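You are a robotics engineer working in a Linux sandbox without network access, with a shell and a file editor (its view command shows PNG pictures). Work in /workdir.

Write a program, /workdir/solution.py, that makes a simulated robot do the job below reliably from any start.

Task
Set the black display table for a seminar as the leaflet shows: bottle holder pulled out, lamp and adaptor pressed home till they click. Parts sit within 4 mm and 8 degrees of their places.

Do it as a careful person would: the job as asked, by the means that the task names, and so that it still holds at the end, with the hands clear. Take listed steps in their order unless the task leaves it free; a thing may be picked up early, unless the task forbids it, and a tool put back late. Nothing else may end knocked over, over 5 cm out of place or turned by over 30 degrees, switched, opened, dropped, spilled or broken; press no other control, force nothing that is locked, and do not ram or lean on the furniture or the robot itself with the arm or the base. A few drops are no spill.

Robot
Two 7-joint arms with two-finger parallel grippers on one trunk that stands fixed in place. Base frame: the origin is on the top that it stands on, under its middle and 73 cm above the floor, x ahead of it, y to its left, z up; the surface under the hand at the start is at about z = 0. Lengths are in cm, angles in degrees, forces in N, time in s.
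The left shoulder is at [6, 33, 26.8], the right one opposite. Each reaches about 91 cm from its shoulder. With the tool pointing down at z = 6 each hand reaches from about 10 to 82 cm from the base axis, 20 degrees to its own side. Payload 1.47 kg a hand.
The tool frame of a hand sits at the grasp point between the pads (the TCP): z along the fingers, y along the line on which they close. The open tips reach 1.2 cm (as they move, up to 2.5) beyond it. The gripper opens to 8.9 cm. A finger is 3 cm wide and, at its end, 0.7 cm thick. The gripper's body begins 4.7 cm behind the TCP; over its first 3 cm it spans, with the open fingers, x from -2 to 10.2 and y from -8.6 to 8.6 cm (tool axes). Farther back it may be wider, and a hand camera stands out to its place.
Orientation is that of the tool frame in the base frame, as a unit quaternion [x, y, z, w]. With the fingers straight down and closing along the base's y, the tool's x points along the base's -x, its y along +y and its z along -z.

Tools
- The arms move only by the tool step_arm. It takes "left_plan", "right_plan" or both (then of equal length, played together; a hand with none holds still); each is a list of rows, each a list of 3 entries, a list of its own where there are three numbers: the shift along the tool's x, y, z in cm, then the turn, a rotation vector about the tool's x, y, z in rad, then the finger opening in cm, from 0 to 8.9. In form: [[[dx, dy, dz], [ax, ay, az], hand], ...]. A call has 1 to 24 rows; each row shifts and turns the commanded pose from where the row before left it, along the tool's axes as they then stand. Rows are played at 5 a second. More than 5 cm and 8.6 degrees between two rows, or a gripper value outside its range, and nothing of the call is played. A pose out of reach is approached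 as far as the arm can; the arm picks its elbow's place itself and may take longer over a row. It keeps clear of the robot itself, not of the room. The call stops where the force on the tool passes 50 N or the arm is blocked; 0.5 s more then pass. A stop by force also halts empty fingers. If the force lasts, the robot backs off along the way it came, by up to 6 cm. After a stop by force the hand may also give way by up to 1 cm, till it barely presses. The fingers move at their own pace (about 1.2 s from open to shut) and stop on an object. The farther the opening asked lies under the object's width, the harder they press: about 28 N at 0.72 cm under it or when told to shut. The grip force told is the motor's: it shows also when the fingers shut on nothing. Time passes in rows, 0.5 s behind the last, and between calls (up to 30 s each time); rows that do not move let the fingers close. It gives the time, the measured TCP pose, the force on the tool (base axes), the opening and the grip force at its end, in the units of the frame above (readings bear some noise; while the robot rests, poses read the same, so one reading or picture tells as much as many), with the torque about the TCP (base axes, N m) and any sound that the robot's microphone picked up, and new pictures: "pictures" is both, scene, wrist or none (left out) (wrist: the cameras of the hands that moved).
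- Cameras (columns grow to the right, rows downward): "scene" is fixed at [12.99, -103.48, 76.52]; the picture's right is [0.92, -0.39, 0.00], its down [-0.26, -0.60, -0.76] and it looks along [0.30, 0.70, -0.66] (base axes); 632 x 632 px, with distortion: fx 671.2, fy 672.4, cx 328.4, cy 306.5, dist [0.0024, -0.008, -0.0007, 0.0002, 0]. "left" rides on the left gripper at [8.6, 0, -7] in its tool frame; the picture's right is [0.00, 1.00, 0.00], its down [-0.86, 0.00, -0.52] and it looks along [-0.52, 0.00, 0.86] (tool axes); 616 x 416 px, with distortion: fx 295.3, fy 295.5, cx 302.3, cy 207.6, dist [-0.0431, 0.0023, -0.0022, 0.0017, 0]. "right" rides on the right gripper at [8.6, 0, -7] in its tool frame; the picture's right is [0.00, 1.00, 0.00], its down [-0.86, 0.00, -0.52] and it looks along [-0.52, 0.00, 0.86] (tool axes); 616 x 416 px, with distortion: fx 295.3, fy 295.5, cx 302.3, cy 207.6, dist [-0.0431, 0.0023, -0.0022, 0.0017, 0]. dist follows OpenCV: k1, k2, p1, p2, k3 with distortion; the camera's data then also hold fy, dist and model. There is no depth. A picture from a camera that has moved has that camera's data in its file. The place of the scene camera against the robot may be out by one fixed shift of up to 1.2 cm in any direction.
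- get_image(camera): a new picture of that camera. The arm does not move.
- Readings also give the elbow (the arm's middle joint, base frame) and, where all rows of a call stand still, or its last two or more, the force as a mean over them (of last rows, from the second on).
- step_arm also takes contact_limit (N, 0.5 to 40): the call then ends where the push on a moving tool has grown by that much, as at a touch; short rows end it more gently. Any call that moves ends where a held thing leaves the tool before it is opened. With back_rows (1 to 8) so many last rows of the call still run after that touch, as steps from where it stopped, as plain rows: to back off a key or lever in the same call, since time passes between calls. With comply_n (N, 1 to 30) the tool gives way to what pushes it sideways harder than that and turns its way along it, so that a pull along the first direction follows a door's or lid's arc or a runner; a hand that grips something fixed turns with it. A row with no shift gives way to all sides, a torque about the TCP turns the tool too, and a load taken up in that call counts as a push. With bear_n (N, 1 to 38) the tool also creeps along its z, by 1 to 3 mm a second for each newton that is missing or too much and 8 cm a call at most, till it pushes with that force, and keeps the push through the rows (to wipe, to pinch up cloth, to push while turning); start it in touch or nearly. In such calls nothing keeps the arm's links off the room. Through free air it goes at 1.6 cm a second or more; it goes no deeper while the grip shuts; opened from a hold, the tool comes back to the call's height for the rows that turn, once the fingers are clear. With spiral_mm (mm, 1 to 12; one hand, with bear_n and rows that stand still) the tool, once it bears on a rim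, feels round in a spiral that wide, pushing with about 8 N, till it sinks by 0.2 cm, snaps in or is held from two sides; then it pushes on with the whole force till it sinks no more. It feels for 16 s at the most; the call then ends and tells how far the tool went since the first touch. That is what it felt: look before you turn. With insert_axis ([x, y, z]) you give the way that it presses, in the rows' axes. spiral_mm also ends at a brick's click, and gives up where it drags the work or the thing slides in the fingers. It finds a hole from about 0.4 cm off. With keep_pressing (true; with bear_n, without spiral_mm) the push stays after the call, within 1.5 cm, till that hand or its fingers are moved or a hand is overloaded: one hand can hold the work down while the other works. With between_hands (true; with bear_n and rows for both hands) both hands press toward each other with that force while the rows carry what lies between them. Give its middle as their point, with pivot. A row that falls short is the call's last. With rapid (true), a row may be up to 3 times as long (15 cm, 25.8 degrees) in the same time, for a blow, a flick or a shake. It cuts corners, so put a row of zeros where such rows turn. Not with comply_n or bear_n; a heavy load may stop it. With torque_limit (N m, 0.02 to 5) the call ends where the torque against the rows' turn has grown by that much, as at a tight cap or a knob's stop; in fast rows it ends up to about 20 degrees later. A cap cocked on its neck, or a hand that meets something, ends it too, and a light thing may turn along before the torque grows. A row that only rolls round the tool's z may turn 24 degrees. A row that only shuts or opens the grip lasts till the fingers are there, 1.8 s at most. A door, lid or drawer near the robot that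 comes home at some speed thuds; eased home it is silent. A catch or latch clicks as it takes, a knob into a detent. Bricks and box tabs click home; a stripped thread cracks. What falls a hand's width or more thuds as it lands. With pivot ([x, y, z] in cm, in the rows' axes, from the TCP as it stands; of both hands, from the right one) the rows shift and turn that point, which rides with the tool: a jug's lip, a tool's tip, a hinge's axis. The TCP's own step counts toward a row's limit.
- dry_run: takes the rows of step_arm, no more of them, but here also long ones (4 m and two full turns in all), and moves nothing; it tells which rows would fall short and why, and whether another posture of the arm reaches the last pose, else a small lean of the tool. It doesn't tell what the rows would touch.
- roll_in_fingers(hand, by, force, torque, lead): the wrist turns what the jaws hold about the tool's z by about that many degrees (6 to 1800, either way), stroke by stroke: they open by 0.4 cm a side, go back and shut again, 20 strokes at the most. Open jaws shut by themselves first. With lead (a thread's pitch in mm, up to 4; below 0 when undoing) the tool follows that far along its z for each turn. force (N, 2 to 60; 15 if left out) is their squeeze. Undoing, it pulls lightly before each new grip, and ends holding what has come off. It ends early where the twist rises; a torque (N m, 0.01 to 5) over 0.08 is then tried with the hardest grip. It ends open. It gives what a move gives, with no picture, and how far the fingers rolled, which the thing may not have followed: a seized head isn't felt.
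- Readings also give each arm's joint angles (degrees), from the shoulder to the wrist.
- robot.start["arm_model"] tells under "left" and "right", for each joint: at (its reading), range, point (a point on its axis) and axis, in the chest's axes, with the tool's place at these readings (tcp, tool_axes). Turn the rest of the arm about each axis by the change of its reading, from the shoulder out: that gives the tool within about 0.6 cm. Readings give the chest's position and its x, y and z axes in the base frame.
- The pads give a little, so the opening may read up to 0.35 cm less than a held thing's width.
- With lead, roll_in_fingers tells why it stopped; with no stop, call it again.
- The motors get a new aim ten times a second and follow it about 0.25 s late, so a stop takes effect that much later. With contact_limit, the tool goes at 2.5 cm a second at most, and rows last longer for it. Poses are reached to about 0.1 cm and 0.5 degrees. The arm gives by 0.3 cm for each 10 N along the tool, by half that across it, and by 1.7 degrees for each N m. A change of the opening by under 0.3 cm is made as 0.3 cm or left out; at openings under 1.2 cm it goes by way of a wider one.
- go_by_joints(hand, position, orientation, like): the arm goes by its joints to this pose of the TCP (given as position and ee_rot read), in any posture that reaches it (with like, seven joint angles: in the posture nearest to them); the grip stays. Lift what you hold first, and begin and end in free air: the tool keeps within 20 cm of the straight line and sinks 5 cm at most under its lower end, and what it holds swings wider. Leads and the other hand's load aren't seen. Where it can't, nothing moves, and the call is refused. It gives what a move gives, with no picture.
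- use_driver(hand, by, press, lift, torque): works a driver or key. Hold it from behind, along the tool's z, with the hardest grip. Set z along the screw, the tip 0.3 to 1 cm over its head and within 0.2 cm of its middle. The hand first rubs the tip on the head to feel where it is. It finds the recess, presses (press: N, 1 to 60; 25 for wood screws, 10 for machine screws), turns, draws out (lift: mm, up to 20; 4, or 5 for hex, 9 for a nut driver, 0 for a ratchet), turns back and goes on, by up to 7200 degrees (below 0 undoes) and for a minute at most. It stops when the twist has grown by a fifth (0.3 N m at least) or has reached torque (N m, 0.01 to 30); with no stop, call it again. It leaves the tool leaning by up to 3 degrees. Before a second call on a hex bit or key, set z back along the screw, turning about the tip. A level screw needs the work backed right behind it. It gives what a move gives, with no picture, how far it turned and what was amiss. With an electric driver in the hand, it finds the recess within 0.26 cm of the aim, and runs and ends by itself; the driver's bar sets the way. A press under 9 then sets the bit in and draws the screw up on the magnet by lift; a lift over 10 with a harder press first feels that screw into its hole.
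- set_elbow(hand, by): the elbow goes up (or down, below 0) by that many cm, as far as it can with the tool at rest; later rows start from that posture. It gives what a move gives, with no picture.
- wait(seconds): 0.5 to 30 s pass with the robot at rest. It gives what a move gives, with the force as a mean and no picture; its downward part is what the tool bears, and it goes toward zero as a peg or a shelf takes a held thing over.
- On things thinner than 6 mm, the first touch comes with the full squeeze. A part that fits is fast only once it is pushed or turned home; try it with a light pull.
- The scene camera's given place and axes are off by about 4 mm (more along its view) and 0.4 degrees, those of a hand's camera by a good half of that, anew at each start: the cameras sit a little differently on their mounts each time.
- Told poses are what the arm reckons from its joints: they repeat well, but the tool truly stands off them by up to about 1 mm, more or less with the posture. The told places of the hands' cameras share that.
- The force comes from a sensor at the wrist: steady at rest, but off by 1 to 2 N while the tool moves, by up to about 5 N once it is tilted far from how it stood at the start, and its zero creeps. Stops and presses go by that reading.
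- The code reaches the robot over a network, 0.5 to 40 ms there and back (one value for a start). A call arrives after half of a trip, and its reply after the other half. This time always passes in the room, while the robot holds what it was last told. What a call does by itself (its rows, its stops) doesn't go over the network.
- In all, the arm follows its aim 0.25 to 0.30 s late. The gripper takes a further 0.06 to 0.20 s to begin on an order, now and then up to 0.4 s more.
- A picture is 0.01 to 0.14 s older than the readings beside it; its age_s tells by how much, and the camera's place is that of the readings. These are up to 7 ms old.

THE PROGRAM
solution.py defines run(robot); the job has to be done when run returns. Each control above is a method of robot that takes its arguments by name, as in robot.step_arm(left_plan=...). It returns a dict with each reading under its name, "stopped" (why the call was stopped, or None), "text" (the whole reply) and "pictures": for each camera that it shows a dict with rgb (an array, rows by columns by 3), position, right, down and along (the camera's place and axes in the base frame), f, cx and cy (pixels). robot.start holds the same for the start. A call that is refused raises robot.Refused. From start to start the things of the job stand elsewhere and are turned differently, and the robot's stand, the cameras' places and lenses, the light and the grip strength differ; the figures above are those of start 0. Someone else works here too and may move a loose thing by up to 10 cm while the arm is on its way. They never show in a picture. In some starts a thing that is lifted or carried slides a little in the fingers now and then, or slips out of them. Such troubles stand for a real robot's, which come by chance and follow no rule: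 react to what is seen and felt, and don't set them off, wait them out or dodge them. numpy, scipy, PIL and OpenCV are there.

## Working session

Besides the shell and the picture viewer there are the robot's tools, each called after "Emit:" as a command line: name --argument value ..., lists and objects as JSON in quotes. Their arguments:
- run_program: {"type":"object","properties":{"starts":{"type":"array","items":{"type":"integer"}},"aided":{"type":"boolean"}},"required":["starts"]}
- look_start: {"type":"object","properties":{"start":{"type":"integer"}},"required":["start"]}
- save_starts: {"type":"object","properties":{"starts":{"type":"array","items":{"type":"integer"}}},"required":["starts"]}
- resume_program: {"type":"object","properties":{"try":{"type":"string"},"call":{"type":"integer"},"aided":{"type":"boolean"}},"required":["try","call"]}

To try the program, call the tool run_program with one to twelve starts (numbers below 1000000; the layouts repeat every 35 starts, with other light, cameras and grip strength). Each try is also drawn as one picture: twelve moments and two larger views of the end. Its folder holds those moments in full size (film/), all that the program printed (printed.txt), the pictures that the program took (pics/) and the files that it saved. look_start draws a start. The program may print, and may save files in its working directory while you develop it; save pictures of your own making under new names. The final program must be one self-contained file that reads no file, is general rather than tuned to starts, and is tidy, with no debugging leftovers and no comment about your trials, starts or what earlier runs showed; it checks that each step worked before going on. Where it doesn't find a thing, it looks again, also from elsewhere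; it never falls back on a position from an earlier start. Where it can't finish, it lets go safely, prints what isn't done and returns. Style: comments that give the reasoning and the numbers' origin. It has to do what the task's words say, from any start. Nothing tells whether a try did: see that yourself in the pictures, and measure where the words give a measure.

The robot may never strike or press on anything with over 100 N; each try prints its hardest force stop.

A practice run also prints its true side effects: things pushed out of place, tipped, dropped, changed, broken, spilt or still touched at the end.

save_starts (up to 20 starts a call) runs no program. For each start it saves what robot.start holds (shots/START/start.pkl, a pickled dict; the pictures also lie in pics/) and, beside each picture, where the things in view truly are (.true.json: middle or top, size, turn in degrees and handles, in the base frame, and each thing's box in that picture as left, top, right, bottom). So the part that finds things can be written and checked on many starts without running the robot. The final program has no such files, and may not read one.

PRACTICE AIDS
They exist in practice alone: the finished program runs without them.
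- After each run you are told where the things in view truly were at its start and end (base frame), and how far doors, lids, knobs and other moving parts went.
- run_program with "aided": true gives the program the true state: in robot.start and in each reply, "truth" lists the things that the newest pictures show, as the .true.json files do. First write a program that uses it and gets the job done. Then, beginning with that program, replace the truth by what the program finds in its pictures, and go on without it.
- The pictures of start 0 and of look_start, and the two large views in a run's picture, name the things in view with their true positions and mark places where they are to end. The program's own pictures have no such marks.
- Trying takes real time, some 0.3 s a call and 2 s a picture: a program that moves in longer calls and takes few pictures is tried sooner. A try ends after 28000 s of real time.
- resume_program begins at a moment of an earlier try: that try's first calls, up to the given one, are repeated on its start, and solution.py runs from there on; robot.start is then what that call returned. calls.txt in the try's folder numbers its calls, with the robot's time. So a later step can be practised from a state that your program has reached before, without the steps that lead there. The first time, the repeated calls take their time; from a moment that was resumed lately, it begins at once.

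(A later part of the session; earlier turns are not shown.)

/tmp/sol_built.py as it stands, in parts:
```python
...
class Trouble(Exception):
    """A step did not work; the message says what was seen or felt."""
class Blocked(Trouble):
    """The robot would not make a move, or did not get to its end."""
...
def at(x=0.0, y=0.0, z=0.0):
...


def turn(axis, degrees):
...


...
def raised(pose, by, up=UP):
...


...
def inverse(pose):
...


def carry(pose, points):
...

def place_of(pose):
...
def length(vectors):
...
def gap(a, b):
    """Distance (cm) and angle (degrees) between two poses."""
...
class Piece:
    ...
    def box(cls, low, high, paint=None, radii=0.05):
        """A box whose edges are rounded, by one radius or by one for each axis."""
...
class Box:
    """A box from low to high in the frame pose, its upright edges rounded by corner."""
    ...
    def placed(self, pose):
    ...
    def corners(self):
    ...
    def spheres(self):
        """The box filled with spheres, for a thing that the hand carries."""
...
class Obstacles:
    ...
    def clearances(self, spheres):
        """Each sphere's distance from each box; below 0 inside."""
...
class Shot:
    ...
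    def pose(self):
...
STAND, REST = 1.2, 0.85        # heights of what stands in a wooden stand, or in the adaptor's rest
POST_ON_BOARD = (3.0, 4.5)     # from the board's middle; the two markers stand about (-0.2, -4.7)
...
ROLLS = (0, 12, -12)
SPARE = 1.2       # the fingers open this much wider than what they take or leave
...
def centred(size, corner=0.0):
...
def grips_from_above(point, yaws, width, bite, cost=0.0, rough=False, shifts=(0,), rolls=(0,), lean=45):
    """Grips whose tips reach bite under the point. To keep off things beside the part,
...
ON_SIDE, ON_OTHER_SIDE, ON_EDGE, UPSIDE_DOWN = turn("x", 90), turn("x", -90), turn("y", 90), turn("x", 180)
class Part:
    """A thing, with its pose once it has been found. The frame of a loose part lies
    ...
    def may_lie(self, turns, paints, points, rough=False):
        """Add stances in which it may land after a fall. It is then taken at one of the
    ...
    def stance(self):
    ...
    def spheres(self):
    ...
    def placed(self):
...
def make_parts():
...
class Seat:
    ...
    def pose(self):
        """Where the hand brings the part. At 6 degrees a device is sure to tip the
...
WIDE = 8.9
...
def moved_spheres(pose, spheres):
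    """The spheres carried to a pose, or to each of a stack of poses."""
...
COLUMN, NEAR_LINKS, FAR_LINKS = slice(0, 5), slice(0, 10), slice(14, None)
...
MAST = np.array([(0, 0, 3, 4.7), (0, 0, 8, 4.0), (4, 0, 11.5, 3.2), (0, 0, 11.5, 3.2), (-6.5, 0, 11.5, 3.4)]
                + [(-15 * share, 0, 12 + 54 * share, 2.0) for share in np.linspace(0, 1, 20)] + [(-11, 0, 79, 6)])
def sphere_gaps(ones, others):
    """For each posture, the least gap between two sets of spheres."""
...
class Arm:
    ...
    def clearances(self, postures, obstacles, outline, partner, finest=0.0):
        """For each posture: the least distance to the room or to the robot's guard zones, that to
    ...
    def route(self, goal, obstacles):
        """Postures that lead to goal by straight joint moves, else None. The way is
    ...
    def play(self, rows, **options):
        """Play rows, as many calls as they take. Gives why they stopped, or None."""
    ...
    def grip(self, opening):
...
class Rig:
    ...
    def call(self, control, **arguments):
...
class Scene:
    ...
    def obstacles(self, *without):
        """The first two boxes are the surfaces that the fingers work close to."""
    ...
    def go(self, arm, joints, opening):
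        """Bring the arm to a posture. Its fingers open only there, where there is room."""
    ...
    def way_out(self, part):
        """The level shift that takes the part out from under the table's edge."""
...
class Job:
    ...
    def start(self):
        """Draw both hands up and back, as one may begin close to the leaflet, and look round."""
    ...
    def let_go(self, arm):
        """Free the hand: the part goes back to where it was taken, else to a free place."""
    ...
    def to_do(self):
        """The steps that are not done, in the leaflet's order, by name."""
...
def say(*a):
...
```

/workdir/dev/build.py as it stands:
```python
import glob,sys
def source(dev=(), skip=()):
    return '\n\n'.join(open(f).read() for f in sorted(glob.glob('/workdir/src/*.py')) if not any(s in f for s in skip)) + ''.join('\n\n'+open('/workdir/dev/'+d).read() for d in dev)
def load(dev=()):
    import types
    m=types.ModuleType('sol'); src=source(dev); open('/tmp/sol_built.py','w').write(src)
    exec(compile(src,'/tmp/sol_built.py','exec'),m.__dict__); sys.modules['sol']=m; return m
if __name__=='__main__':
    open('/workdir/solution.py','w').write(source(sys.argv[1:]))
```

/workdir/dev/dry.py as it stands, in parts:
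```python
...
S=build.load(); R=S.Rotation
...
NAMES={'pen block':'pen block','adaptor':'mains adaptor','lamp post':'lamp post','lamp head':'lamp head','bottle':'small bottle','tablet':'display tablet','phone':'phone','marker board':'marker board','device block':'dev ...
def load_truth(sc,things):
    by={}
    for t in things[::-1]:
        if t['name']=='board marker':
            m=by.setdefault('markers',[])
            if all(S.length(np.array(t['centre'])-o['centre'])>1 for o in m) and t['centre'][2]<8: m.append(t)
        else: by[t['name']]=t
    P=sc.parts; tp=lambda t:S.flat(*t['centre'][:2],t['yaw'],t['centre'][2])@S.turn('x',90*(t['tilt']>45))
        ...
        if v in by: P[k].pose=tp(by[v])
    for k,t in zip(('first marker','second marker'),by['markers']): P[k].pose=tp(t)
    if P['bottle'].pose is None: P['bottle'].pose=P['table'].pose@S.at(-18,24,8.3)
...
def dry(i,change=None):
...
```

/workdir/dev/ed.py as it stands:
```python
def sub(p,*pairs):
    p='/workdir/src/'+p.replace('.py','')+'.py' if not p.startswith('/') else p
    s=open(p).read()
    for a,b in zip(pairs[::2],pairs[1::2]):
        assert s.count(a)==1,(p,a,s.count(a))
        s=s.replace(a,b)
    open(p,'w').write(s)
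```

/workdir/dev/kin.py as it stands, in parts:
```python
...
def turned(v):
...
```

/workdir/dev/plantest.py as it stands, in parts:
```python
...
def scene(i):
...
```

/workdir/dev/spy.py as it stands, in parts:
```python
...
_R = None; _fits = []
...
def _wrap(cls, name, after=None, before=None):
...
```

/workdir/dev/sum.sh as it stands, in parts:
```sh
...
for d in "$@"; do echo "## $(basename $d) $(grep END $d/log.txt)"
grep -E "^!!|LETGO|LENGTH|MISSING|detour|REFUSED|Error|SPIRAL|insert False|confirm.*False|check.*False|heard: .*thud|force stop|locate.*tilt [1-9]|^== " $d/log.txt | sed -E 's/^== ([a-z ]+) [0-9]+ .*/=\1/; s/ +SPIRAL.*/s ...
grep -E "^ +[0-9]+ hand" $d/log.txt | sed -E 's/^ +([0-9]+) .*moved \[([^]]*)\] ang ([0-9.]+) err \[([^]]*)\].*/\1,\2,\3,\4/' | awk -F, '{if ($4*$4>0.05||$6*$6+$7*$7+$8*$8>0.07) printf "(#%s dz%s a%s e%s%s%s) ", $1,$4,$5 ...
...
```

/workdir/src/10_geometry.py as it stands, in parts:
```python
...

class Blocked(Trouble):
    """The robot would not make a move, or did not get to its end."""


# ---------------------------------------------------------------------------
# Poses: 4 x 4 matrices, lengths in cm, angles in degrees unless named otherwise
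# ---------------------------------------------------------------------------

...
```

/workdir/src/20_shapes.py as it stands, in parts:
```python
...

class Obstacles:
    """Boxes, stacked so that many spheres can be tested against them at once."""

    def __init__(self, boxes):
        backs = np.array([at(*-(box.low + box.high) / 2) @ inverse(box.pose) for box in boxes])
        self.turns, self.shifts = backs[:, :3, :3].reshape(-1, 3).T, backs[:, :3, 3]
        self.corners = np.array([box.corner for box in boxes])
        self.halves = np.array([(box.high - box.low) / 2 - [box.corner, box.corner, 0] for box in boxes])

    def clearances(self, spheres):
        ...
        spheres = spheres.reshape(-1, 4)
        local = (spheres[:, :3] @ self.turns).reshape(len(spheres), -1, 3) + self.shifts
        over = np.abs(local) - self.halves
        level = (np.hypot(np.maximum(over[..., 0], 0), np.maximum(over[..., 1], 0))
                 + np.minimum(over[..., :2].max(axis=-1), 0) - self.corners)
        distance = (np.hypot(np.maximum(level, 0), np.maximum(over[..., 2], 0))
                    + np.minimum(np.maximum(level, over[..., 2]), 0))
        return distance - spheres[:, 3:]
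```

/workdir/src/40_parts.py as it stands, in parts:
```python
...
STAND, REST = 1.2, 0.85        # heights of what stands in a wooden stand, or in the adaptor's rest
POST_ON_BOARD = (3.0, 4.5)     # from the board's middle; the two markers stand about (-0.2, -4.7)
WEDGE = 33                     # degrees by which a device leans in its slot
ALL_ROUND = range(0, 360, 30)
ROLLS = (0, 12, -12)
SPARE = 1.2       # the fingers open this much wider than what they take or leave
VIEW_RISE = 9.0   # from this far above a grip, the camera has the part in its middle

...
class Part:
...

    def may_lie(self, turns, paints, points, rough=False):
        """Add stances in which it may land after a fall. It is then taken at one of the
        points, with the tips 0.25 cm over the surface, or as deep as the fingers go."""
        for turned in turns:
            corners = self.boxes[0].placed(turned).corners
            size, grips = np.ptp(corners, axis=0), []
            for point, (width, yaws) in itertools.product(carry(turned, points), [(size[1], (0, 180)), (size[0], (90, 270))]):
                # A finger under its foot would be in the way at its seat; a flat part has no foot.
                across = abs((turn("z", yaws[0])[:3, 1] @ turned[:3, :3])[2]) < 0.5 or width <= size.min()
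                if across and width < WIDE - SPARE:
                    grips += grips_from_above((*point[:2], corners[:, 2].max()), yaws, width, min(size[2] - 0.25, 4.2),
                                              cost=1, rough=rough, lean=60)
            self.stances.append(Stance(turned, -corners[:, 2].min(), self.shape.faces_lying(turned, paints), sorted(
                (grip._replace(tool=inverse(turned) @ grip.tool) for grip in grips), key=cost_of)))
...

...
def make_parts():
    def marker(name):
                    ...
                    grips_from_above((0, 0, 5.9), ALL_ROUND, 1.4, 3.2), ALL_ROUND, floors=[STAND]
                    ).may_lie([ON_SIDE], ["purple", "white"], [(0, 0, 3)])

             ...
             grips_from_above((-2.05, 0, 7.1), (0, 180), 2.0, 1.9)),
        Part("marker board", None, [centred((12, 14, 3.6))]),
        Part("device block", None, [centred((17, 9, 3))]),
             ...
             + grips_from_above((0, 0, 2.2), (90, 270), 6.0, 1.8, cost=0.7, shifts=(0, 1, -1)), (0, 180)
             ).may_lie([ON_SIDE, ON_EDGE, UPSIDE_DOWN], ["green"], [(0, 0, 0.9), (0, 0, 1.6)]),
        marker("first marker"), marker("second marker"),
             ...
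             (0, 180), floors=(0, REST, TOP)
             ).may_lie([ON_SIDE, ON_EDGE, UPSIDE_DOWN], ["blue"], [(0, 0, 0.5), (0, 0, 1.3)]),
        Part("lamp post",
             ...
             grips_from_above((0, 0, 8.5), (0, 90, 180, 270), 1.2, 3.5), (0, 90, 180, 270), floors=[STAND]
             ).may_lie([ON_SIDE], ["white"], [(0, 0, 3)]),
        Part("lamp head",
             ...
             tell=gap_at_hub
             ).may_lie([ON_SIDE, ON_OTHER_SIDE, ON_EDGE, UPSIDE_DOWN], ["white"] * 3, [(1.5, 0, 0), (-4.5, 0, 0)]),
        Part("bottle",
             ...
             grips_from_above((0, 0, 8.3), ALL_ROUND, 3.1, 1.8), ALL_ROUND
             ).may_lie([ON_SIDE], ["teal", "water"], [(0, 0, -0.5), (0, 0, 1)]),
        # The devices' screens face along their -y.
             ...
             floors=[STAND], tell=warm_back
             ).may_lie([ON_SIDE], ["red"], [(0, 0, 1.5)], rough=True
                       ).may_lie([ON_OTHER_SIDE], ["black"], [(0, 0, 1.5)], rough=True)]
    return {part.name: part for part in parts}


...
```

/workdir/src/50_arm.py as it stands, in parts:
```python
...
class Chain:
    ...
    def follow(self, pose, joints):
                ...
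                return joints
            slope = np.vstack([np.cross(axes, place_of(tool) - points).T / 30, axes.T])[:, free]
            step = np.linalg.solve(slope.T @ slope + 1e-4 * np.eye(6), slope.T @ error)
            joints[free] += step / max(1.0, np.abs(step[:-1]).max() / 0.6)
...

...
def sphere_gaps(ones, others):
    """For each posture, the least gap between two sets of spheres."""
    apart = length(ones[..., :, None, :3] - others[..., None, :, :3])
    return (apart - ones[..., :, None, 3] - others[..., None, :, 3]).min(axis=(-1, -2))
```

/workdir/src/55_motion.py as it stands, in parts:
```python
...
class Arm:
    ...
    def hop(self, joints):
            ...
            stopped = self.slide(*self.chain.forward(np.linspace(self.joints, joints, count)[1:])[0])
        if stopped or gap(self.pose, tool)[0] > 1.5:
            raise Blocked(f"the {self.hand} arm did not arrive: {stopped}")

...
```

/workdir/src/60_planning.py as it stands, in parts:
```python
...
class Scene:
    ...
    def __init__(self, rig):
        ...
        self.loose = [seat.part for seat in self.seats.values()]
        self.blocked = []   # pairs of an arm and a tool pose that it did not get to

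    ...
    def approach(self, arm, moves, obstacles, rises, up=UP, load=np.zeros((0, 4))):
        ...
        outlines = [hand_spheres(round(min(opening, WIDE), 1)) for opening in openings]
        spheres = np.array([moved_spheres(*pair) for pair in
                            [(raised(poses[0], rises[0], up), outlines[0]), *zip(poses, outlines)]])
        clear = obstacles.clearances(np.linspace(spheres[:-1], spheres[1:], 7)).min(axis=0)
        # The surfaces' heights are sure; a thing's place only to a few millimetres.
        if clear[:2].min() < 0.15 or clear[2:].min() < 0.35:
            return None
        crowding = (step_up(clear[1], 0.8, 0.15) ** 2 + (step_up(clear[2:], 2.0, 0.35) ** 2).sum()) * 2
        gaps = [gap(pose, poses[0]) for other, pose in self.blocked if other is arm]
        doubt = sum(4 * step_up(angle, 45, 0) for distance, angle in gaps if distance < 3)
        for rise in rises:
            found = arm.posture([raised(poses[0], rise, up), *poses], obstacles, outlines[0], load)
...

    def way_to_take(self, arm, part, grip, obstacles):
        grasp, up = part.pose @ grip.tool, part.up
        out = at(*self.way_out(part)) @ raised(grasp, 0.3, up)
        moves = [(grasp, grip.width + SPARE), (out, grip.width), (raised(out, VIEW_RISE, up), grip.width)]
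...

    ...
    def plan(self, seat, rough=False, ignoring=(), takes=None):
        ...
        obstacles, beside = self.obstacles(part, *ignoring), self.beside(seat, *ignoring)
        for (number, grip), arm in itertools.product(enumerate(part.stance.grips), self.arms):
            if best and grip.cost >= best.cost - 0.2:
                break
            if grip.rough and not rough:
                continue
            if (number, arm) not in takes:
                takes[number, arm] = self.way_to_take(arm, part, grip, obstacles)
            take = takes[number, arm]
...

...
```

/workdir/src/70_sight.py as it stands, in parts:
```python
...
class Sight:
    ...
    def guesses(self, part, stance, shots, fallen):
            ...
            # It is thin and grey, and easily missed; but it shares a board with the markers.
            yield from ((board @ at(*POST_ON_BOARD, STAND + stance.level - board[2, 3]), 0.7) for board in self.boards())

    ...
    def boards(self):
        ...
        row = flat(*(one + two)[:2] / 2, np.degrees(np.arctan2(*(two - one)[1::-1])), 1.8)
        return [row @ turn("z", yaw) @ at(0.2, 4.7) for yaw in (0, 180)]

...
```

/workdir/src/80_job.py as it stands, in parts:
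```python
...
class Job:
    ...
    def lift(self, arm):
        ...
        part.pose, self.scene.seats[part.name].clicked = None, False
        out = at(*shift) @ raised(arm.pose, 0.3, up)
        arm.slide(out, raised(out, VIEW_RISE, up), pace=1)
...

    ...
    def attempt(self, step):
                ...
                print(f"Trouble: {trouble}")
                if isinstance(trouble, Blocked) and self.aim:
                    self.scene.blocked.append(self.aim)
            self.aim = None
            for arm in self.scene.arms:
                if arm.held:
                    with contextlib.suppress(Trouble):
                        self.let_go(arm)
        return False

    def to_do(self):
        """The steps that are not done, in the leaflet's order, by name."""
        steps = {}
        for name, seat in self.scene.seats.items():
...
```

View /workdir/v/a.png

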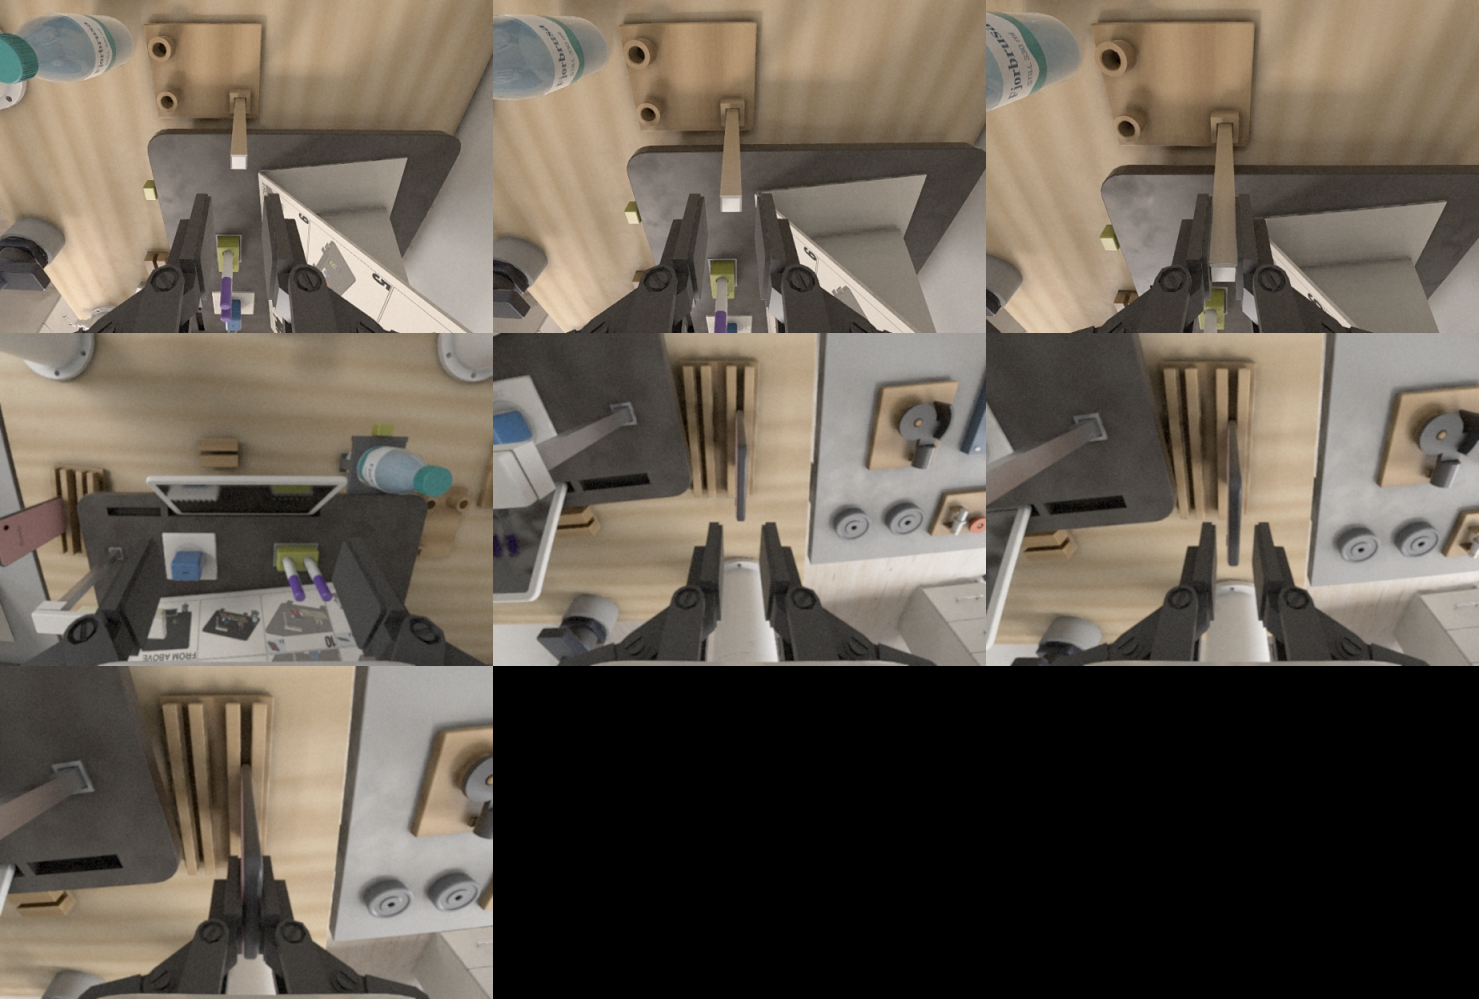

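```bash
cd /workdir/dev && python3 - <<'E'
from ed import sub
sub('/workdir/dev/dry.py',"    for k,t in zip(('first","    if P['device block'].pose is not None: P['device block'].pose=P['device block'].pose@S.turn('z',90)\n    for k,t in zip(('first")
sub('40_parts','''POST_ON_BOARD = (3.0, 4.5)     # from the board's middle; the two markers stand about (-0.2, -4.7)
''','''COLLARS = ((3.0, 4.5), (2.8, -4.7), (-3.2, -4.7))   # on the marker board: the post's, and the markers'
''',
'''        Part("marker board", None, [centred((12, 14, 3.6))]),''',
'''        Part("marker board", None, [Box((-6, -7, -1.8), (6, 7, STAND - 1.8))]
             + [centred((2.6, 2.6, 3.6)).placed(at(x, y)) for x, y in COLLARS]),''',
'''    def may_lie(self, turns, paints, points, rough=False):
        """Add stances in which it may land after a fall. It is then taken at one of the
        points, with the tips 0.25 cm over the surface, or as deep as the fingers go."""
''','''    def may_lie(self, turns, paints, points, others=()):
        """Add stances in which it may land after a fall. It is then taken at one of the points, or
        roughly at one of the others, with the tips 0.25 cm over the surface or as deep as they go."""
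''',
'''            for point, (width, yaws) in itertools.product(carry(turned, points), [(size[1], (0, 180)), (size[0], (90, 270))]):
                # A finger under its foot would be in the way at its seat; a flat part has no foot.
                across = abs((turn("z", yaws[0])[:3, 1] @ turned[:3, :3])[2]) < 0.5 or width <= size.min()
                if across and width < WIDE - SPARE:
                    grips += grips_from_above((*point[:2], corners[:, 2].max()), yaws, width, min(size[2] - 0.25, 4.2),
                                              cost=1, rough=rough, lean=60)
''','''            for point, (width, yaws) in itertools.product([*points, *others], [(size[1], (0, 180)), (size[0], (90, 270))]):
                # A finger under its foot would be in the way at its seat; a flat part has no foot.
                footed = abs((turn("z", yaws[0])[:3, 1] @ turned[:3, :3])[2]) > 0.5 and width > size.min()
                rough = footed or point in others
                if width < WIDE - SPARE:
                    grips += grips_from_above((*carry(turned, point)[:2], corners[:, 2].max()), yaws, width,
                                              min(size[2] - 0.25, 4.2), 1 + rough, rough,
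                                              rolls=ROLLS if size[2] > 2.5 else (0,), lean=60)
''',
''').may_lie([ON_SIDE], ["purple", "white"], [(0, 0, 3)])''',''').may_lie([ON_SIDE], ["purple", "white"], [(0, 0, 3), (0, 0, 0.5), (0, 0, 4.8)], [(0, 0, -2.5), (0, 0, -4.8)])''',
''').may_lie([ON_SIDE], ["white"], [(0, 0, 3)]),''',''').may_lie([ON_SIDE], ["white"], [(0, 0, 3), (0, 0, -1), (0, 0, 7)], [(0, 0, -4), (0, 0, -7)]),''',
'''["green"], [(0, 0, 0.9), (0, 0, 1.6)]),''','''["green"], [(0, 0, 0.9), (0, 0, 1.6)], [(-2, 0, -1), (2, 0, -1)]),''',
'''["blue"], [(0, 0, 0.5), (0, 0, 1.3)]),''','''["blue"], [(0, 0, 0.5), (0, 0, 1.5)], [(-1.3, 0, 0.5), (1.3, 0, 0.5)]),''',
'''["white"] * 3, [(1.5, 0, 0), (-4.5, 0, 0)]),''','''["white"] * 3, [(1.5, 0, 0), (-4.5, 0, 0)], [(5.5, 0, 0)]),''',
'''["teal", "water"], [(0, 0, -0.5), (0, 0, 1)]),''','''["teal", "water"], [(0, 0, -0.5), (0, 0, 1)], [(0, 0, -3.5)]),''',
'''             ).may_lie([ON_SIDE], ["red"], [(0, 0, 1.5)], rough=True
                       ).may_lie([ON_OTHER_SIDE], ["black"], [(0, 0, 1.5)], rough=True)]''',
'''             ).may_lie([ON_SIDE], ["red"], [], PHONE_GRIPS).may_lie([ON_OTHER_SIDE], ["black"], [], PHONE_GRIPS)]''',
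'''ROLLS = (0, 12, -12)
''','''ROLLS = (0, 12, -12)
PHONE_GRIPS = [(0, 0, 1.5), (0, 0, 4.5), (0, 0, -3)]
''')
sub('70_sight','board @ at(*POST_ON_BOARD, STAND','board @ at(*COLLARS[0], STAND',
"        return [row @ turn(\"z\", yaw) @ at(0.2, 4.7) for yaw in (0, 180)]","        return [row @ turn(\"z\", yaw) @ at(*-np.mean(COLLARS[1:], axis=0)) for yaw in (0, 180)]")
sub('10_geometry','''class Blocked(Trouble):
    """The robot would not make a move, or did not get to its end."""
''','''class Blocked(Trouble):
    """The robot would not make a move, or did not get to its end."""


class Struck(Trouble):
    """The arm hit something in what was taken for free air."""
''')
sub('55_motion','''        if stopped or gap(self.pose, tool)[0] > 1.5:
''','''        if stopped and "force" in stopped:
            raise Struck(f"the {self.hand} hand hit something")
        if stopped or gap(self.pose, tool)[0] > 1.5:
''')
sub('80_job','''                if isinstance(trouble, Blocked) and self.aim:
                    self.scene.blocked.append(self.aim)
            self.aim = None
            for arm in self.scene.arms:
                if arm.held:
                    with contextlib.suppress(Trouble):
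                        self.let_go(arm)
        return False
''','''                if isinstance(trouble, Blocked) and self.aim:
                    self.scene.blocked.append(self.aim)
                self.aim = None
                for arm in self.scene.arms:
                    if arm.held:
                        with contextlib.suppress(Trouble):
                            self.let_go(arm)
                if isinstance(trouble, Struck):
                    # The room is not as thought, and the same move would hit it again.
                    break
        return False
''')
E
cat > drop.py <<'E'
# ---- development only: open the fingers once for each chosen part, to practise the recovery
DROP = globals().get('DROP') or list(NAMES)
_dropped = set(); _rng = None; _when = {}
def _drop(arm, moving=None):
    part = arm.held; _dropped.add(part.name); z = place_of(arm.pose @ arm.hold)
    if moving is None: arm.grip(arm.width + 0.8)
    else: arm.play([[(arm.pose[:3, :3].T @ moving).tolist(), [0, 0, 0], o] for o in (0, arm.width + 0.8, arm.width + 0.8)]); arm.asked = arm.width + 0.8
    arm.rig.call('wait', seconds=1.5); arm.grip(0)
    _R.get_image(camera='scene'); ts = [t for t in _R.last if t['name'] == NAMES[part.name]]; tb = inverse(_job.scene.table.pose)
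    say('DROPPED', part.name, _R.n, 'from', np.round(carry(tb, z)).tolist(), 'to', [(np.round(carry(tb, t['centre']), 1).tolist(), t['yaw'], t['tilt']) for t in ts])
    if arm.is_empty: raise Trouble(f'the {part.name} was let fall')
def _due(arm, phase):
    global _rng
    _rng = _rng or np.random.default_rng(int(_R.start['pictures']['scene']['rgb'].astype(int).sum()) + globals().get('SEED', 0))
    if not arm.held or arm.held.name not in DROP or arm.held.name in _dropped: return False
    return _when.setdefault(arm.held.name, str(_rng.choice(['lift', 'way', 'way', 'way']))) == phase
_wrap(Job, 'lift', lambda r, s, arm: _due(arm, 'lift') and _drop(arm))
_travel = Arm.travel
def _travel_drop(arm, goal, obstacles):
    if _due(arm, 'way'):
        way = [arm.joints] + (arm.route(goal, obstacles) or [goal]); u = _rng.uniform(0.1, 0.95) * (len(way) - 1); k = int(u)
        mid = way[k] + (u - k) * (way[k + 1] - way[k])
        for node in way[1:k + 1] + [mid]: _travel(arm, node, obstacles)
        _drop(arm)
    _travel(arm, goal, obstacles)
Arm.travel = _travel_drop
# give up a step sooner, and go on with the others
_skip = set(); _to_do = Job.to_do; _attempt = Job.attempt; _said = []
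def _todo(s): return {k: v for k, v in _to_do(s).items() if k not in _skip}
Job.to_do = _todo
class _Enough(Exception): pass
_print = print
def print(*a):
    _print(*a); _said.append(a[0])
    if ('no hand gets' in a[0] or 'not to be seen' in a[0]) and not any(arm.held for arm in _job.scene.arms): raise _Enough
def _att(s, step):
    name = next(iter(s.to_do()), None)
    try:
        if _attempt(s, step): return True
    except _Enough: pass
    if step in (s.start, s.inspect): return False
    say('GAVEUP', name); _skip.add(name); s.busy = s.aim = None
    if 'block' in name: _skip.update(['put the first marker in its place', 'put the second marker in its place'])
    if 'post' in name: _skip.add('put the lamp head in its place')
    if 'pull' in name: _skip.add('put the bottle in its place')
    return True
Job.attempt = _att
E
sed -i 's/"^!!|LETGO/"^!!|DROPPED|GAVEUP|LETGO/; s/cut -c1-130/cut -c1-150/' sum.sh
export OMP_NUM_THREADS=1 OPENBLAS_NUM_THREADS=1; timeout 560 python3 fall.py "pen block" 14 0 1 2 3 > /tmp/o1 2>&1 & timeout 560 python3 fall.py "first marker" 14 > /tmp/o2 2>&1; wait; cat /tmp/o1 /tmp/o2 | cut -c1-170
```

```text
0 L29 st 2 base [12, -10, 3] tab [-13, -13] yaw -31 | bloc:l4.4 ->[33,22,9] bloc:r0.2 OK 43s
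1 L16 st 1 base [29, 2, 2] tab [-1, 4] yaw -89 | bloc:r5.1 ->[38,17,9] bloc:l0.2 OK 16s
2 L29 st 1 base [9, 0, 2] tab [-16, -3] yaw -132 | bloc:l18.5 ->[33,22,8] bloc:l4.5 ->[30,22,9] bloc:r0.2 OK 238s
3 L28 st 1 base [20, 3, 2] tab [-10, 5] yaw 156 | bloc:l4.7 OK 6s
0 L29 st 1 base [33, 27, 7] tab [9, 24] yaw -67 | mark:l4.5 OK 9s
1 L16 st 1 base [42, -4, 7] tab [12, -2] yaw 112 | mark:l5.3 OK 4s
2 L29 st 1 base [24, 15, 1] tab [-1, 12] yaw -144 |  FAIL no hand gets at the first marker 2s
3 L28 st 1 base [39, 23, 7] tab [9, 25] yaw -122 | mark:r4.3 OK 4s
4 L25 st 1 base [42, 9, 7] tab [12, 11] yaw -164 | mark:l3.5 OK 3s
5 L23 st 1 base [32, 3, 7] tab [2, 25] yaw 0 | mark:l3.6 OK 5s
6 L15 st 1 base [52, 27, 1] tab [22, 29] yaw -54 |  FAIL no hand gets at the first marker 2s
7 L33 st 1 base [33, -30, 7] tab [8, 1] yaw 108 | mark:r6.6 ->[33,-10,7] mark:l2.8 OK 44s
8 L25 st 1 base [32, 28, 1] tab [2, 30] yaw -47 | mark:l5.3 ->[14,-21,1] mark:l1.0 OK 49s
9 L14 st 1 base [32, 29, 1] tab [2, 31] yaw -102 | bott:l2.0 ->[14,-3,8] mark:r1.0 OK 30s
10 L27 st 1 base [33, 22, 1] tab [9, 29] yaw -175 |  FAIL no hand gets at the first marker 2s
11 L4 st 1 base [41, 23, 7] tab [12, 25] yaw 53 | mark:r5.5 OK 6s
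12 L21 st 1 base [30, 7, 7] tab [6, 24] yaw -51 | mark:l3.5 OK 6s
13 L31 st 1 base [38, 20, 7] tab [8, 22] yaw 158 | mark:l2.4 OK 4s
```

```bash
cd /workdir/dev && export OMP_NUM_THREADS=1 OPENBLAS_NUM_THREADS=1; timeout 560 python3 -m cProfile -o /tmp/prof fall.py "pen block" 1 0 1 2 3; python3 -c "
import pstats; pstats.Stats('/tmp/prof').sort_stats('cumtime').print_stats(22)" | cut -c1-130 | tail -26; python3 -c "
import build; S=build.load()
for n,p in S.make_parts().items(): print(n,[len(s.grips) for s in p.stances],end='; ')"
```

```text
0 L29 st 2 base [12, -10, 3] tab [-13, -13] yaw -31 | bloc:l4.4 ->[33,22,9] bloc:r0.2 OK 55s

   ncalls  tottime  percall  cumtime  percall filename:lineno(function)
    380/1    0.004    0.000   56.031   56.031 {built-in method builtins.exec}
        1    0.000    0.000   56.031   56.031 fall.py:1(<module>)
        1    0.000    0.000   55.250   55.250 /tmp/sol_built.py:2029(install)
       21    0.031    0.001   47.406    2.257 /tmp/sol_built.py:1477(plan)
     4657    0.582    0.000   46.381    0.010 /tmp/sol_built.py:1433(approach)
        1    0.000    0.000   39.073   39.073 /tmp/sol_built.py:1556(detour)
        1    0.000    0.000   39.073   39.073 /tmp/sol_built.py:1538(best_stop)
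     1151    0.023    0.000   32.260    0.028 /tmp/sol_built.py:1453(way_to_take)
     2491    0.136    0.000   31.231    0.013 /tmp/sol_built.py:1214(posture)
    35383    3.260    0.000   22.058    0.001 /tmp/sol_built.py:1023(follow)
    15743   10.557    0.001   18.551    0.001 /tmp/sol_built.py:278(clearances)
     2074    0.081    0.000   15.077    0.007 /tmp/sol_built.py:1462(way_to_leave)
     7442    0.394    0.000   14.629    0.002 /tmp/sol_built.py:1197(clearances)
    11067    0.175    0.000   12.891    0.001 /tmp/sol_built.py:1050(solve)
   550643   12.607    0.000   12.607    0.000 {method 'reduce' of 'numpy.ufunc' objects}
        2    0.000    0.000    9.784    4.892 /tmp/sol_built.py:1866(take)
   152363    0.079    0.000    8.231    0.000 {method 'max' of 'numpy.ndarray' objects}
    37211    3.215    0.000    8.061    0.000 /tmp/sol_built.py:1091(sphere_gaps)
        4    0.000    0.000    7.779    1.945 /tmp/sol_built.py:1409(go)
        5    0.001    0.000    7.776    1.555 /tmp/sol_built.py:1290(travel)
        5    0.014    0.003    7.761    1.552 /tmp/sol_built.py:1234(route)


table [0]; leaflet [0]; bottle holder [14]; marker board [0]; device block [0]; adaptor rest [0]; pen block [168, 432, 432, 432]; first marker [84, 90]; second marker [84, 90]; adaptor [210, 432, 432, 432]; lamp post [28, 90]; lamp head [210, 162, 162, 324, 54]; bottle [84, 162]; tablet [14]; phone [14, 54, 54]; 
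```

```bash
cd /workdir/dev && python3 - <<'E'
from ed import sub
sub('20_shapes','''        self.turns, self.shifts = backs[:, :3, :3].reshape(-1, 3).T, backs[:, :3, 3]
        self.corners = np.array([box.corner for box in boxes])
        self.halves = np.array([(box.high - box.low) / 2 - [box.corner, box.corner, 0] for box in boxes])
''','''        self.turns, self.shifts = backs[:, :3, :3].transpose(1, 2, 0).copy(), backs[:, :3, 3].T[:, None]
        self.corners = np.array([box.corner for box in boxes])
        self.halves = np.array([(box.high - box.low) / 2 - [box.corner, box.corner, 0] for box in boxes]).T[:, None]
''','''        local = (spheres[:, :3] @ self.turns).reshape(len(spheres), -1, 3) + self.shifts
        over = np.abs(local) - self.halves
        level = (np.hypot(np.maximum(over[..., 0], 0), np.maximum(over[..., 1], 0))
                 + np.minimum(over[..., :2].max(axis=-1), 0) - self.corners)
        distance = (np.hypot(np.maximum(level, 0), np.maximum(over[..., 2], 0))
                    + np.minimum(np.maximum(level, over[..., 2]), 0))
        return distance - spheres[:, 3:]
''','''        x, y, z = np.abs(spheres[:, :3] @ self.turns + self.shifts) - self.halves
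        return beyond(beyond(x, y) - self.corners, z) - spheres[:, 3:]
''','''class Obstacles:
''','''def beyond(a, b):
    """The distance from a square corner, of a point that lies a and b outside its two sides."""
    return np.sqrt(np.maximum(a, 0) ** 2 + np.maximum(b, 0) ** 2) + np.minimum(np.maximum(a, b), 0)


class Obstacles:
''')
sub('50_arm','''    apart = length(ones[..., :, None, :3] - others[..., None, :, :3])
    return (apart - ones[..., :, None, 3] - others[..., None, :, 3]).min(axis=(-1, -2))''',
'''    x, y, z = (ones[..., :, None, i] - others[..., None, :, i] for i in range(3))
    return (np.sqrt(x * x + y * y + z * z) - ones[..., :, None, 3] - others[..., None, :, 3]).min(axis=(-1, -2))''',
'''            slope = np.vstack([np.cross(axes, place_of(tool) - points).T / 30, axes.T])[:, free]
''','''            (a, b, c), (x, y, z) = axes[free].T, (place_of(tool) - points[free]).T / 30
            slope = np.array([b * z - c * y, c * x - a * z, a * y - b * x, a, b, c])
''')
sub('60_planning','''            if grip.rough and not rough:
                continue
''','''            # A hand cannot come to a seat from below.
            if (grip.rough and not rough) or all((end @ grip.tool)[2, 2] > 0.1 for end in ends):
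                continue
''','''        for (number, grip), arm in itertools.product(enumerate(part.stance.grips), self.arms):
''','''        ends, shift = [seat.pose @ alike for alike in part.alike], self.way_out(part)
        for (number, grip), arm in itertools.product(enumerate(part.stance.grips), self.arms):
''','self.way_to_take(arm, part, grip, obstacles)','self.way_to_take(arm, part, grip, shift, obstacles)',
'def way_to_take(self, arm, part, grip, obstacles):','def way_to_take(self, arm, part, grip, shift, obstacles):',
'out = at(*self.way_out(part)) @ raised','out = at(*shift) @ raised',
'''        spheres = np.array([moved_spheres(*pair) for pair in
                            [(raised(poses[0], rises[0], up), outlines[0]), *zip(poses, outlines)]])
        clear = obstacles.clearances(np.linspace(spheres[:-1], spheres[1:], 7)).min(axis=0)
        # The surfaces' heights are sure; a thing's place only to a few millimetres.
        if clear[:2].min() < 0.15 or clear[2:].min() < 0.35:
            return None
''','''        spheres = np.array([moved_spheres(*pair) for pair in
                            [(raised(poses[0], rises[0], up), outlines[0]), *zip(poses, outlines)]])
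        for swept in (spheres[1], np.linspace(spheres[:-1], spheres[1:], 7)):
            clear = obstacles.clearances(swept).min(axis=0)
            # The surfaces' heights are sure; a thing's place only to a few millimetres.
            if clear[:2].min() < 0.15 or clear[2:].min() < 0.35:
                return None
        if sphere_gaps(spheres[1], self.body) < 2.3:
            return None
''','''        self.blocked = []   # pairs''','''        self.body = np.vstack([MAST] + [arm.spheres()[COLUMN] for arm in self.arms])
        self.blocked = []   # pairs''')
sub('40_parts','''                                              rolls=ROLLS if size[2] > 2.5 else (0,), lean=60)''',
'''                                              rolls=ROLLS if size[2] > 2.5 and point == points[0] else (0,), lean=60)''')
E
export OMP_NUM_THREADS=1 OPENBLAS_NUM_THREADS=1; timeout 560 python3 -m cProfile -o /tmp/prof fall.py "pen block" 1 0 1 2 3; python3 -c "
import pstats; pstats.Stats('/tmp/prof').sort_stats('cumtime').print_stats(18)" | cut -c1-130 | tail -18
```

```text
0 L29 st 2 base [12, -10, 3] tab [-13, -13] yaw -31 | bloc:l4.4 ->[33,22,9] bloc:r0.2 OK 7s
        1    0.000    0.000    6.698    6.698 /tmp/sol_built.py:2036(install)
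       21    0.015    0.001    3.987    0.190 /tmp/sol_built.py:1482(plan)
     2533    0.080    0.000    3.640    0.001 /tmp/sol_built.py:1435(approach)
        1    0.000    0.000    3.092    3.092 /tmp/sol_built.py:1563(detour)
        1    0.000    0.000    3.092    3.092 /tmp/sol_built.py:1545(best_stop)
     1063    0.171    0.000    2.917    0.003 /tmp/sol_built.py:1198(clearances)
        2    0.000    0.000    2.701    1.350 /tmp/sol_built.py:1873(take)
      491    0.007    0.000    2.681    0.005 /tmp/sol_built.py:1458(way_to_take)
        4    0.000    0.000    2.663    0.666 /tmp/sol_built.py:1411(go)
        5    0.001    0.000    2.659    0.532 /tmp/sol_built.py:1291(travel)
        5    0.013    0.003    2.644    0.529 /tmp/sol_built.py:1235(route)
      454    0.020    0.000    2.620    0.006 /tmp/sol_built.py:1215(posture)
      247    0.010    0.000    2.578    0.010 /tmp/sol_built.py:1258(price)
        2    0.000    0.000    2.051    1.025 /workdir/dev/dry.py:68(close_in)
        2    0.000    0.000    2.050    1.025 /tmp/sol_built.py:1886(close_in)
     3917    0.467    0.000    2.003    0.001 /tmp/sol_built.py:1023(follow)
```

```bash
cd /workdir && python3 dev/build.py rec.py spy.py drop.py && python3 -c "import solution" && cd dev && export OMP_NUM_THREADS=1 OPENBLAS_NUM_THREADS=1 && (nohup sh -c 'python3 fall.py "pen block" 16 0 1 2 3; python3 fall.py adaptor 16; python3 fall.py "lamp post" 14; python3 fall.py "lamp head" 16; python3 fall.py bottle 14; python3 fall.py phone 14' > /tmp/fall.txt 2>&1 &)
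```

```text
(no output)
```

Emit:
run_program --starts '[141,150,137]' --aided true

```text
start 141: the program crashed; ended at 1521 s after 858 calls; force stops 0; side effects: none; picture: runs/019_start141/film.png
truly, at the start (base frame, cm): small bottle middle [19.5, -12.0, 8.3], turned 79.0 degrees; display tablet middle [40.5, -55.2, 8.1], turned -7.0 degrees; phone middle [39.9, -59.9, 8.2], turned -7.0 degrees; board marker middle [47.5, 18.1, 7.1], turned -127.0 degrees; board marker middle [44.0, 13.3, 7.1], turned -127.0 degrees; pen block middle [19.0, -20.3, 2.2], turned -170.0 degrees; lamp post middle [51.2, 7.6, 9.7], turned -127.0 degrees; lamp head middle [22.0, -42.4, 1.0], turned -150.0 degrees; mains adaptor middle [17.1, -31.3, 3.0], turned -43.0 degrees; leaflet middle [58.0, -25.9, 20.0], turned -90.0 degrees; display table bottle holder middle [35.5, -3.6, 5.0], slid to 0.0 (shut 0.0, open 8.6); marker board middle [49.4, 12.7, 1.8], turned -127.0 degrees; device block middle [40.2, -57.6, 1.5], turned -97.0 degrees
truly, at the end (base frame, cm): 
truly, parts that move: display table bottle holder slides from 0 (shut) to 86 (open) mm: 0 at the start, 0 to 0 on the way, 0 at the end
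Trouble: the pen block was let fall
Trouble: the bottle was let fall
Trouble: the first marker was let fall
Trouble: the first marker is not to be seen
Trouble: the second marker was let fall
Trouble: the adaptor is no longer where it was
Trouble: the adaptor was let fall
Trouble: the adaptor did not stay where it was put
Trouble: the right hand fell short of its aim
Trouble: the right hand fell short of its aim
Trouble: the lamp post was let fall
Trouble: the lamp head was let fall
Trouble: the lamp head did not stay where it was put
Trouble: the fingers met something at the lamp head
Trouble: the lamp post is not to be seen
Traceback (most recent call last):
  File "solution.py", line 2243, in run
    try: _job.run(); _judge()
         ~~~~~~~~^^
  File "solution.py", line 2142, in run
    going = self.attempt(next(iter(self.to_do().values()))) and (self.to_do() or self.attempt(self.inspect))
            ~~~~~~~~~~~~^^^^^^^^^^^^^^^^^^^^^^^^^^^^^^^^^^^
  File "solution.py", line 2286, in _att
    if _attempt(s, step): return True
       ~~~~~~~~^^^^^^^^^
  File "solution.py", line 2111, in attempt
    step()
    ~~~~^^
  File "solution.py", line 2203, in g
    r = f(*a, **k)
  File "solution.py", line 2040, in install
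    plan = self.make_room(functools.partial(self.scene.plan, seat))
  File "solution.py", line 2028, in make_room
    plan, bottle = planner(), self.scene.seats["bottle"]
                   ~~~~~~~^^
  File "solution.py", line 1487, in plan
    ends, shift = [seat.pose @ alike for alike in part.alike], self.way_out(part)
                                                               ~~~~~~~~~~~~^^^^^^
  File "solution.py", line 1425, in way_out
    if place_of(part.pose)[2] < TOP - 2:
       ~~~~~~~~^^^^^^^^^^^
  File "solution.py", line 76, in place_of
    return pose[:3, 3]
           ~~~~^^^^^^^
TypeError: 'NoneType' object is not subscriptable

start 150: the program crashed; ended at 2617 s after 1441 calls; force stops 0; side effects: none; picture: runs/019_start150/film.png
truly, at the start (base frame, cm): small bottle middle [25.2, 35.0, 8.3], turned -2.0 degrees; display tablet middle [34.9, -30.7, 8.1], turned -7.0 degrees; phone middle [34.3, -35.4, 8.2], turned -7.0 degrees; board marker middle [32.2, 34.3, 7.1], turned -90.0 degrees; board marker middle [32.2, 28.3, 7.1], turned -90.0 degrees; pen block middle [9.9, 12.5, 2.2], turned -6.0 degrees; lamp post middle [41.4, 28.1, 9.7], turned -90.0 degrees; lamp head middle [23.1, -19.2, 1.0], turned -28.0 degrees; mains adaptor middle [26.5, 19.2, 3.0], turned -56.0 degrees; leaflet middle [55.7, 0.4, 20.0], turned -84.0 degrees; model star base middle [44.2, 56.9, 2.2], turned -90.0 degrees; marker board middle [36.9, 31.1, 1.8], turned -90.0 degrees; model table middle [27.2, 48.4, 2.7], turned -90.0 degrees; display table bottle holder middle [35.5, 16.4, 5.0], slid to 0.0 (shut 0.0, open 8.6); model bottle middle [31.8, 61.4, 3.5], turned -90.0 degrees; model table rest middle [27.4, 53.1, 1.4], turned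 -90.0 degrees
truly, at the end (base frame, cm): small bottle middle [25.4, 16.5, 9.5], turned -33.0 degrees; display tablet middle [19.5, -3.9, 2.7], turned 80.0 degrees; phone middle [32.1, -20.9, 12.4], turned 90.0 degrees; board marker middle [35.8, 12.7, 7.4], turned 121.0 degrees; pen block middle [39.6, 4.9, 6.9], turned 90.0 degrees; lamp post middle [22.7, -0.6, 2.4], turned -158.0 degrees; lamp head middle [23.1, -19.2, 1.0], turned -28.0 degrees; mains adaptor middle [40.1, -12.2, 8.3], turned 90.0 degrees; display table bottle holder middle [26.9, 16.4, 5.0], slid to 8.6 (shut 0.0, open 8.6); adaptor rest middle [23.9, -7.6, 1.2], turned -91.0 degrees; marker board middle [36.9, 31.1, 1.8], turned -90.0 degrees; leaflet middle [55.7, 0.4, 20.0], turned -84.0 degrees
truly, parts that move: display table bottle holder slides from 0 (shut) to 86 (open) mm: 0 at the start, 0 to 86 on the way, 86 at the end
Trouble: the pen block was let fall
Trouble: the fingers met something at the pen block
Trouble: the first marker was let fall
Trouble: the first marker is not to be seen
Trouble: the second marker was let fall
Trouble: the second marker did not go home
Trouble: the second marker did not go home
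Trouble: the second marker did not go home
Trouble: the second marker did not go home
Trouble: the adaptor was let fall
Trouble: the lamp post was let fall
Trouble: the lamp post is no longer where it was
Trouble: the lamp post is no longer where it was
Trouble: the lamp post is not to be seen
Trouble: the bottle was let fall
Trouble: the bottle did not go home
Trouble: the tablet was let fall
Trouble: the tablet is not to be seen
Trouble: the phone was let fall
Traceback (most recent call last):
  File "solution.py", line 2243, in run
    try: _job.run(); _judge()
         ~~~~~~~~^^
  File "solution.py", line 2142, in run
    going = self.attempt(next(iter(self.to_do().values()))) and (self.to_do() or self.attempt(self.inspect))
            ~~~~~~~~~~~~^^^^^^^^^^^^^^^^^^^^^^^^^^^^^^^^^^^
  File "solution.py", line 2286, in _att
    if _attempt(s, step): return True
       ~~~~~~~~^^^^^^^^^
  File "solution.py", line 2109, in attempt
    self.sight.search([self.busy], fallen=True)
    ~~~~~~~~~~~~~~~~~^^^^^^^^^^^^^^^^^^^^^^^^^^
  File "solution.py", line 1753, in search
    if part.tell and part.shots and part.stance is part.stances[0]:
                                    ^^^^^^^^^^^
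  File "solution.py", line 720, in stance
    return max(self.stances, key=lambda stance: max(
  File "solution.py", line 720, in <lambda>
    return max(self.stances, key=lambda stance: max(
                                                ~~~^
  File "solution.py", line 721, in <genexpr>
    (self.pose @ alike)[2, :3] @ stance.turned[2, :3] for alike in self.alike))
     ~~~~~~~~~~^~~~~~~
ValueError: matmul: Input operand 0 does not have enough dimensions (has 0, gufunc core with signature (n?,k),(k,m?)->(n?,m?) requires 1)

start 137: the program ran to its end; ended at 1962 s after 1173 calls; force stops 1, the hardest at 55 N; side effects: none; picture: runs/019_start137/film.png
truly, at the start (base frame, cm): display tablet middle [32.0, -62.6, 8.1], turned 9.0 degrees; phone middle [32.7, -67.3, 8.2], turned 9.0 degrees; board marker middle [43.6, 5.6, 7.1], turned -105.0 degrees; board marker middle [42.0, -0.2, 7.1], turned -105.0 degrees; pen block middle [25.3, -51.2, 2.2], turned 78.0 degrees; lamp post middle [50.8, -2.8, 9.7], turned -105.0 degrees; lamp head middle [11.0, -52.3, 1.0], turned 122.0 degrees; mains adaptor middle [24.7, -24.5, 1.5], turned -148.0 degrees; display table bottle holder middle [35.5, -13.6, 5.0], slid to 0.0 (shut 0.0, open 8.6); grey castor wheel middle [18.3, -81.8, 0.9], turned -90.0 degrees; marker board middle [47.3, 1.3, 1.8], turned -105.0 degrees; grey castor wheel middle [18.3, -90.2, 0.9], turned -90.0 degrees; model table middle [27.2, 18.4, 2.7], turned -90.0 degrees; castor stem middle [18.3, -97.5, 2.8], turned -90.0 degrees; leaflet middle [56.8, -32.3, 20.0], turned -89.0 degrees; device block middle [32.4, -65.0, 1.5], turned -81.0 degrees
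truly, at the end (base frame, cm): small bottle middle [25.8, -13.8, 9.5], turned 126.0 degrees; display tablet middle [28.9, -33.7, 11.2], turned 90.0 degrees; phone middle [29.1, -50.2, 11.5], turned 90.0 degrees; board marker middle [42.3, -21.8, 7.4], turned -154.0 degrees; board marker middle [37.6, -6.2, 7.4], turned -97.0 degrees; pen block middle [39.6, -25.1, 6.9], turned -91.0 degrees; lamp post middle [35.7, -24.6, 15.2], turned -175.0 degrees; lamp head middle [11.0, -52.3, 1.0], turned 122.0 degrees; mains adaptor middle [40.1, -42.1, 8.3], turned -90.0 degrees
truly, parts that move: display table bottle holder slides from 0 (shut) to 86 (open) mm: 0 at the start, 0 to 86 on the way, 83.8 at the end
Trouble: the pen block was let fall
Trouble: the first marker was let fall
Trouble: the first marker is not to be seen
Trouble: the second marker was let fall
Trouble: the second marker is not to be seen
Trouble: the adaptor was let fall
Trouble: the right hand fell short of its aim
Trouble: the lamp post was let fall
Trouble: the lamp post is no longer where it was
Trouble: the lamp post is no longer where it was
Trouble: no hand gets at the lamp post
Trouble: the bottle was let fall
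Trouble: the tablet was let fall
Trouble: the phone was let fall
```

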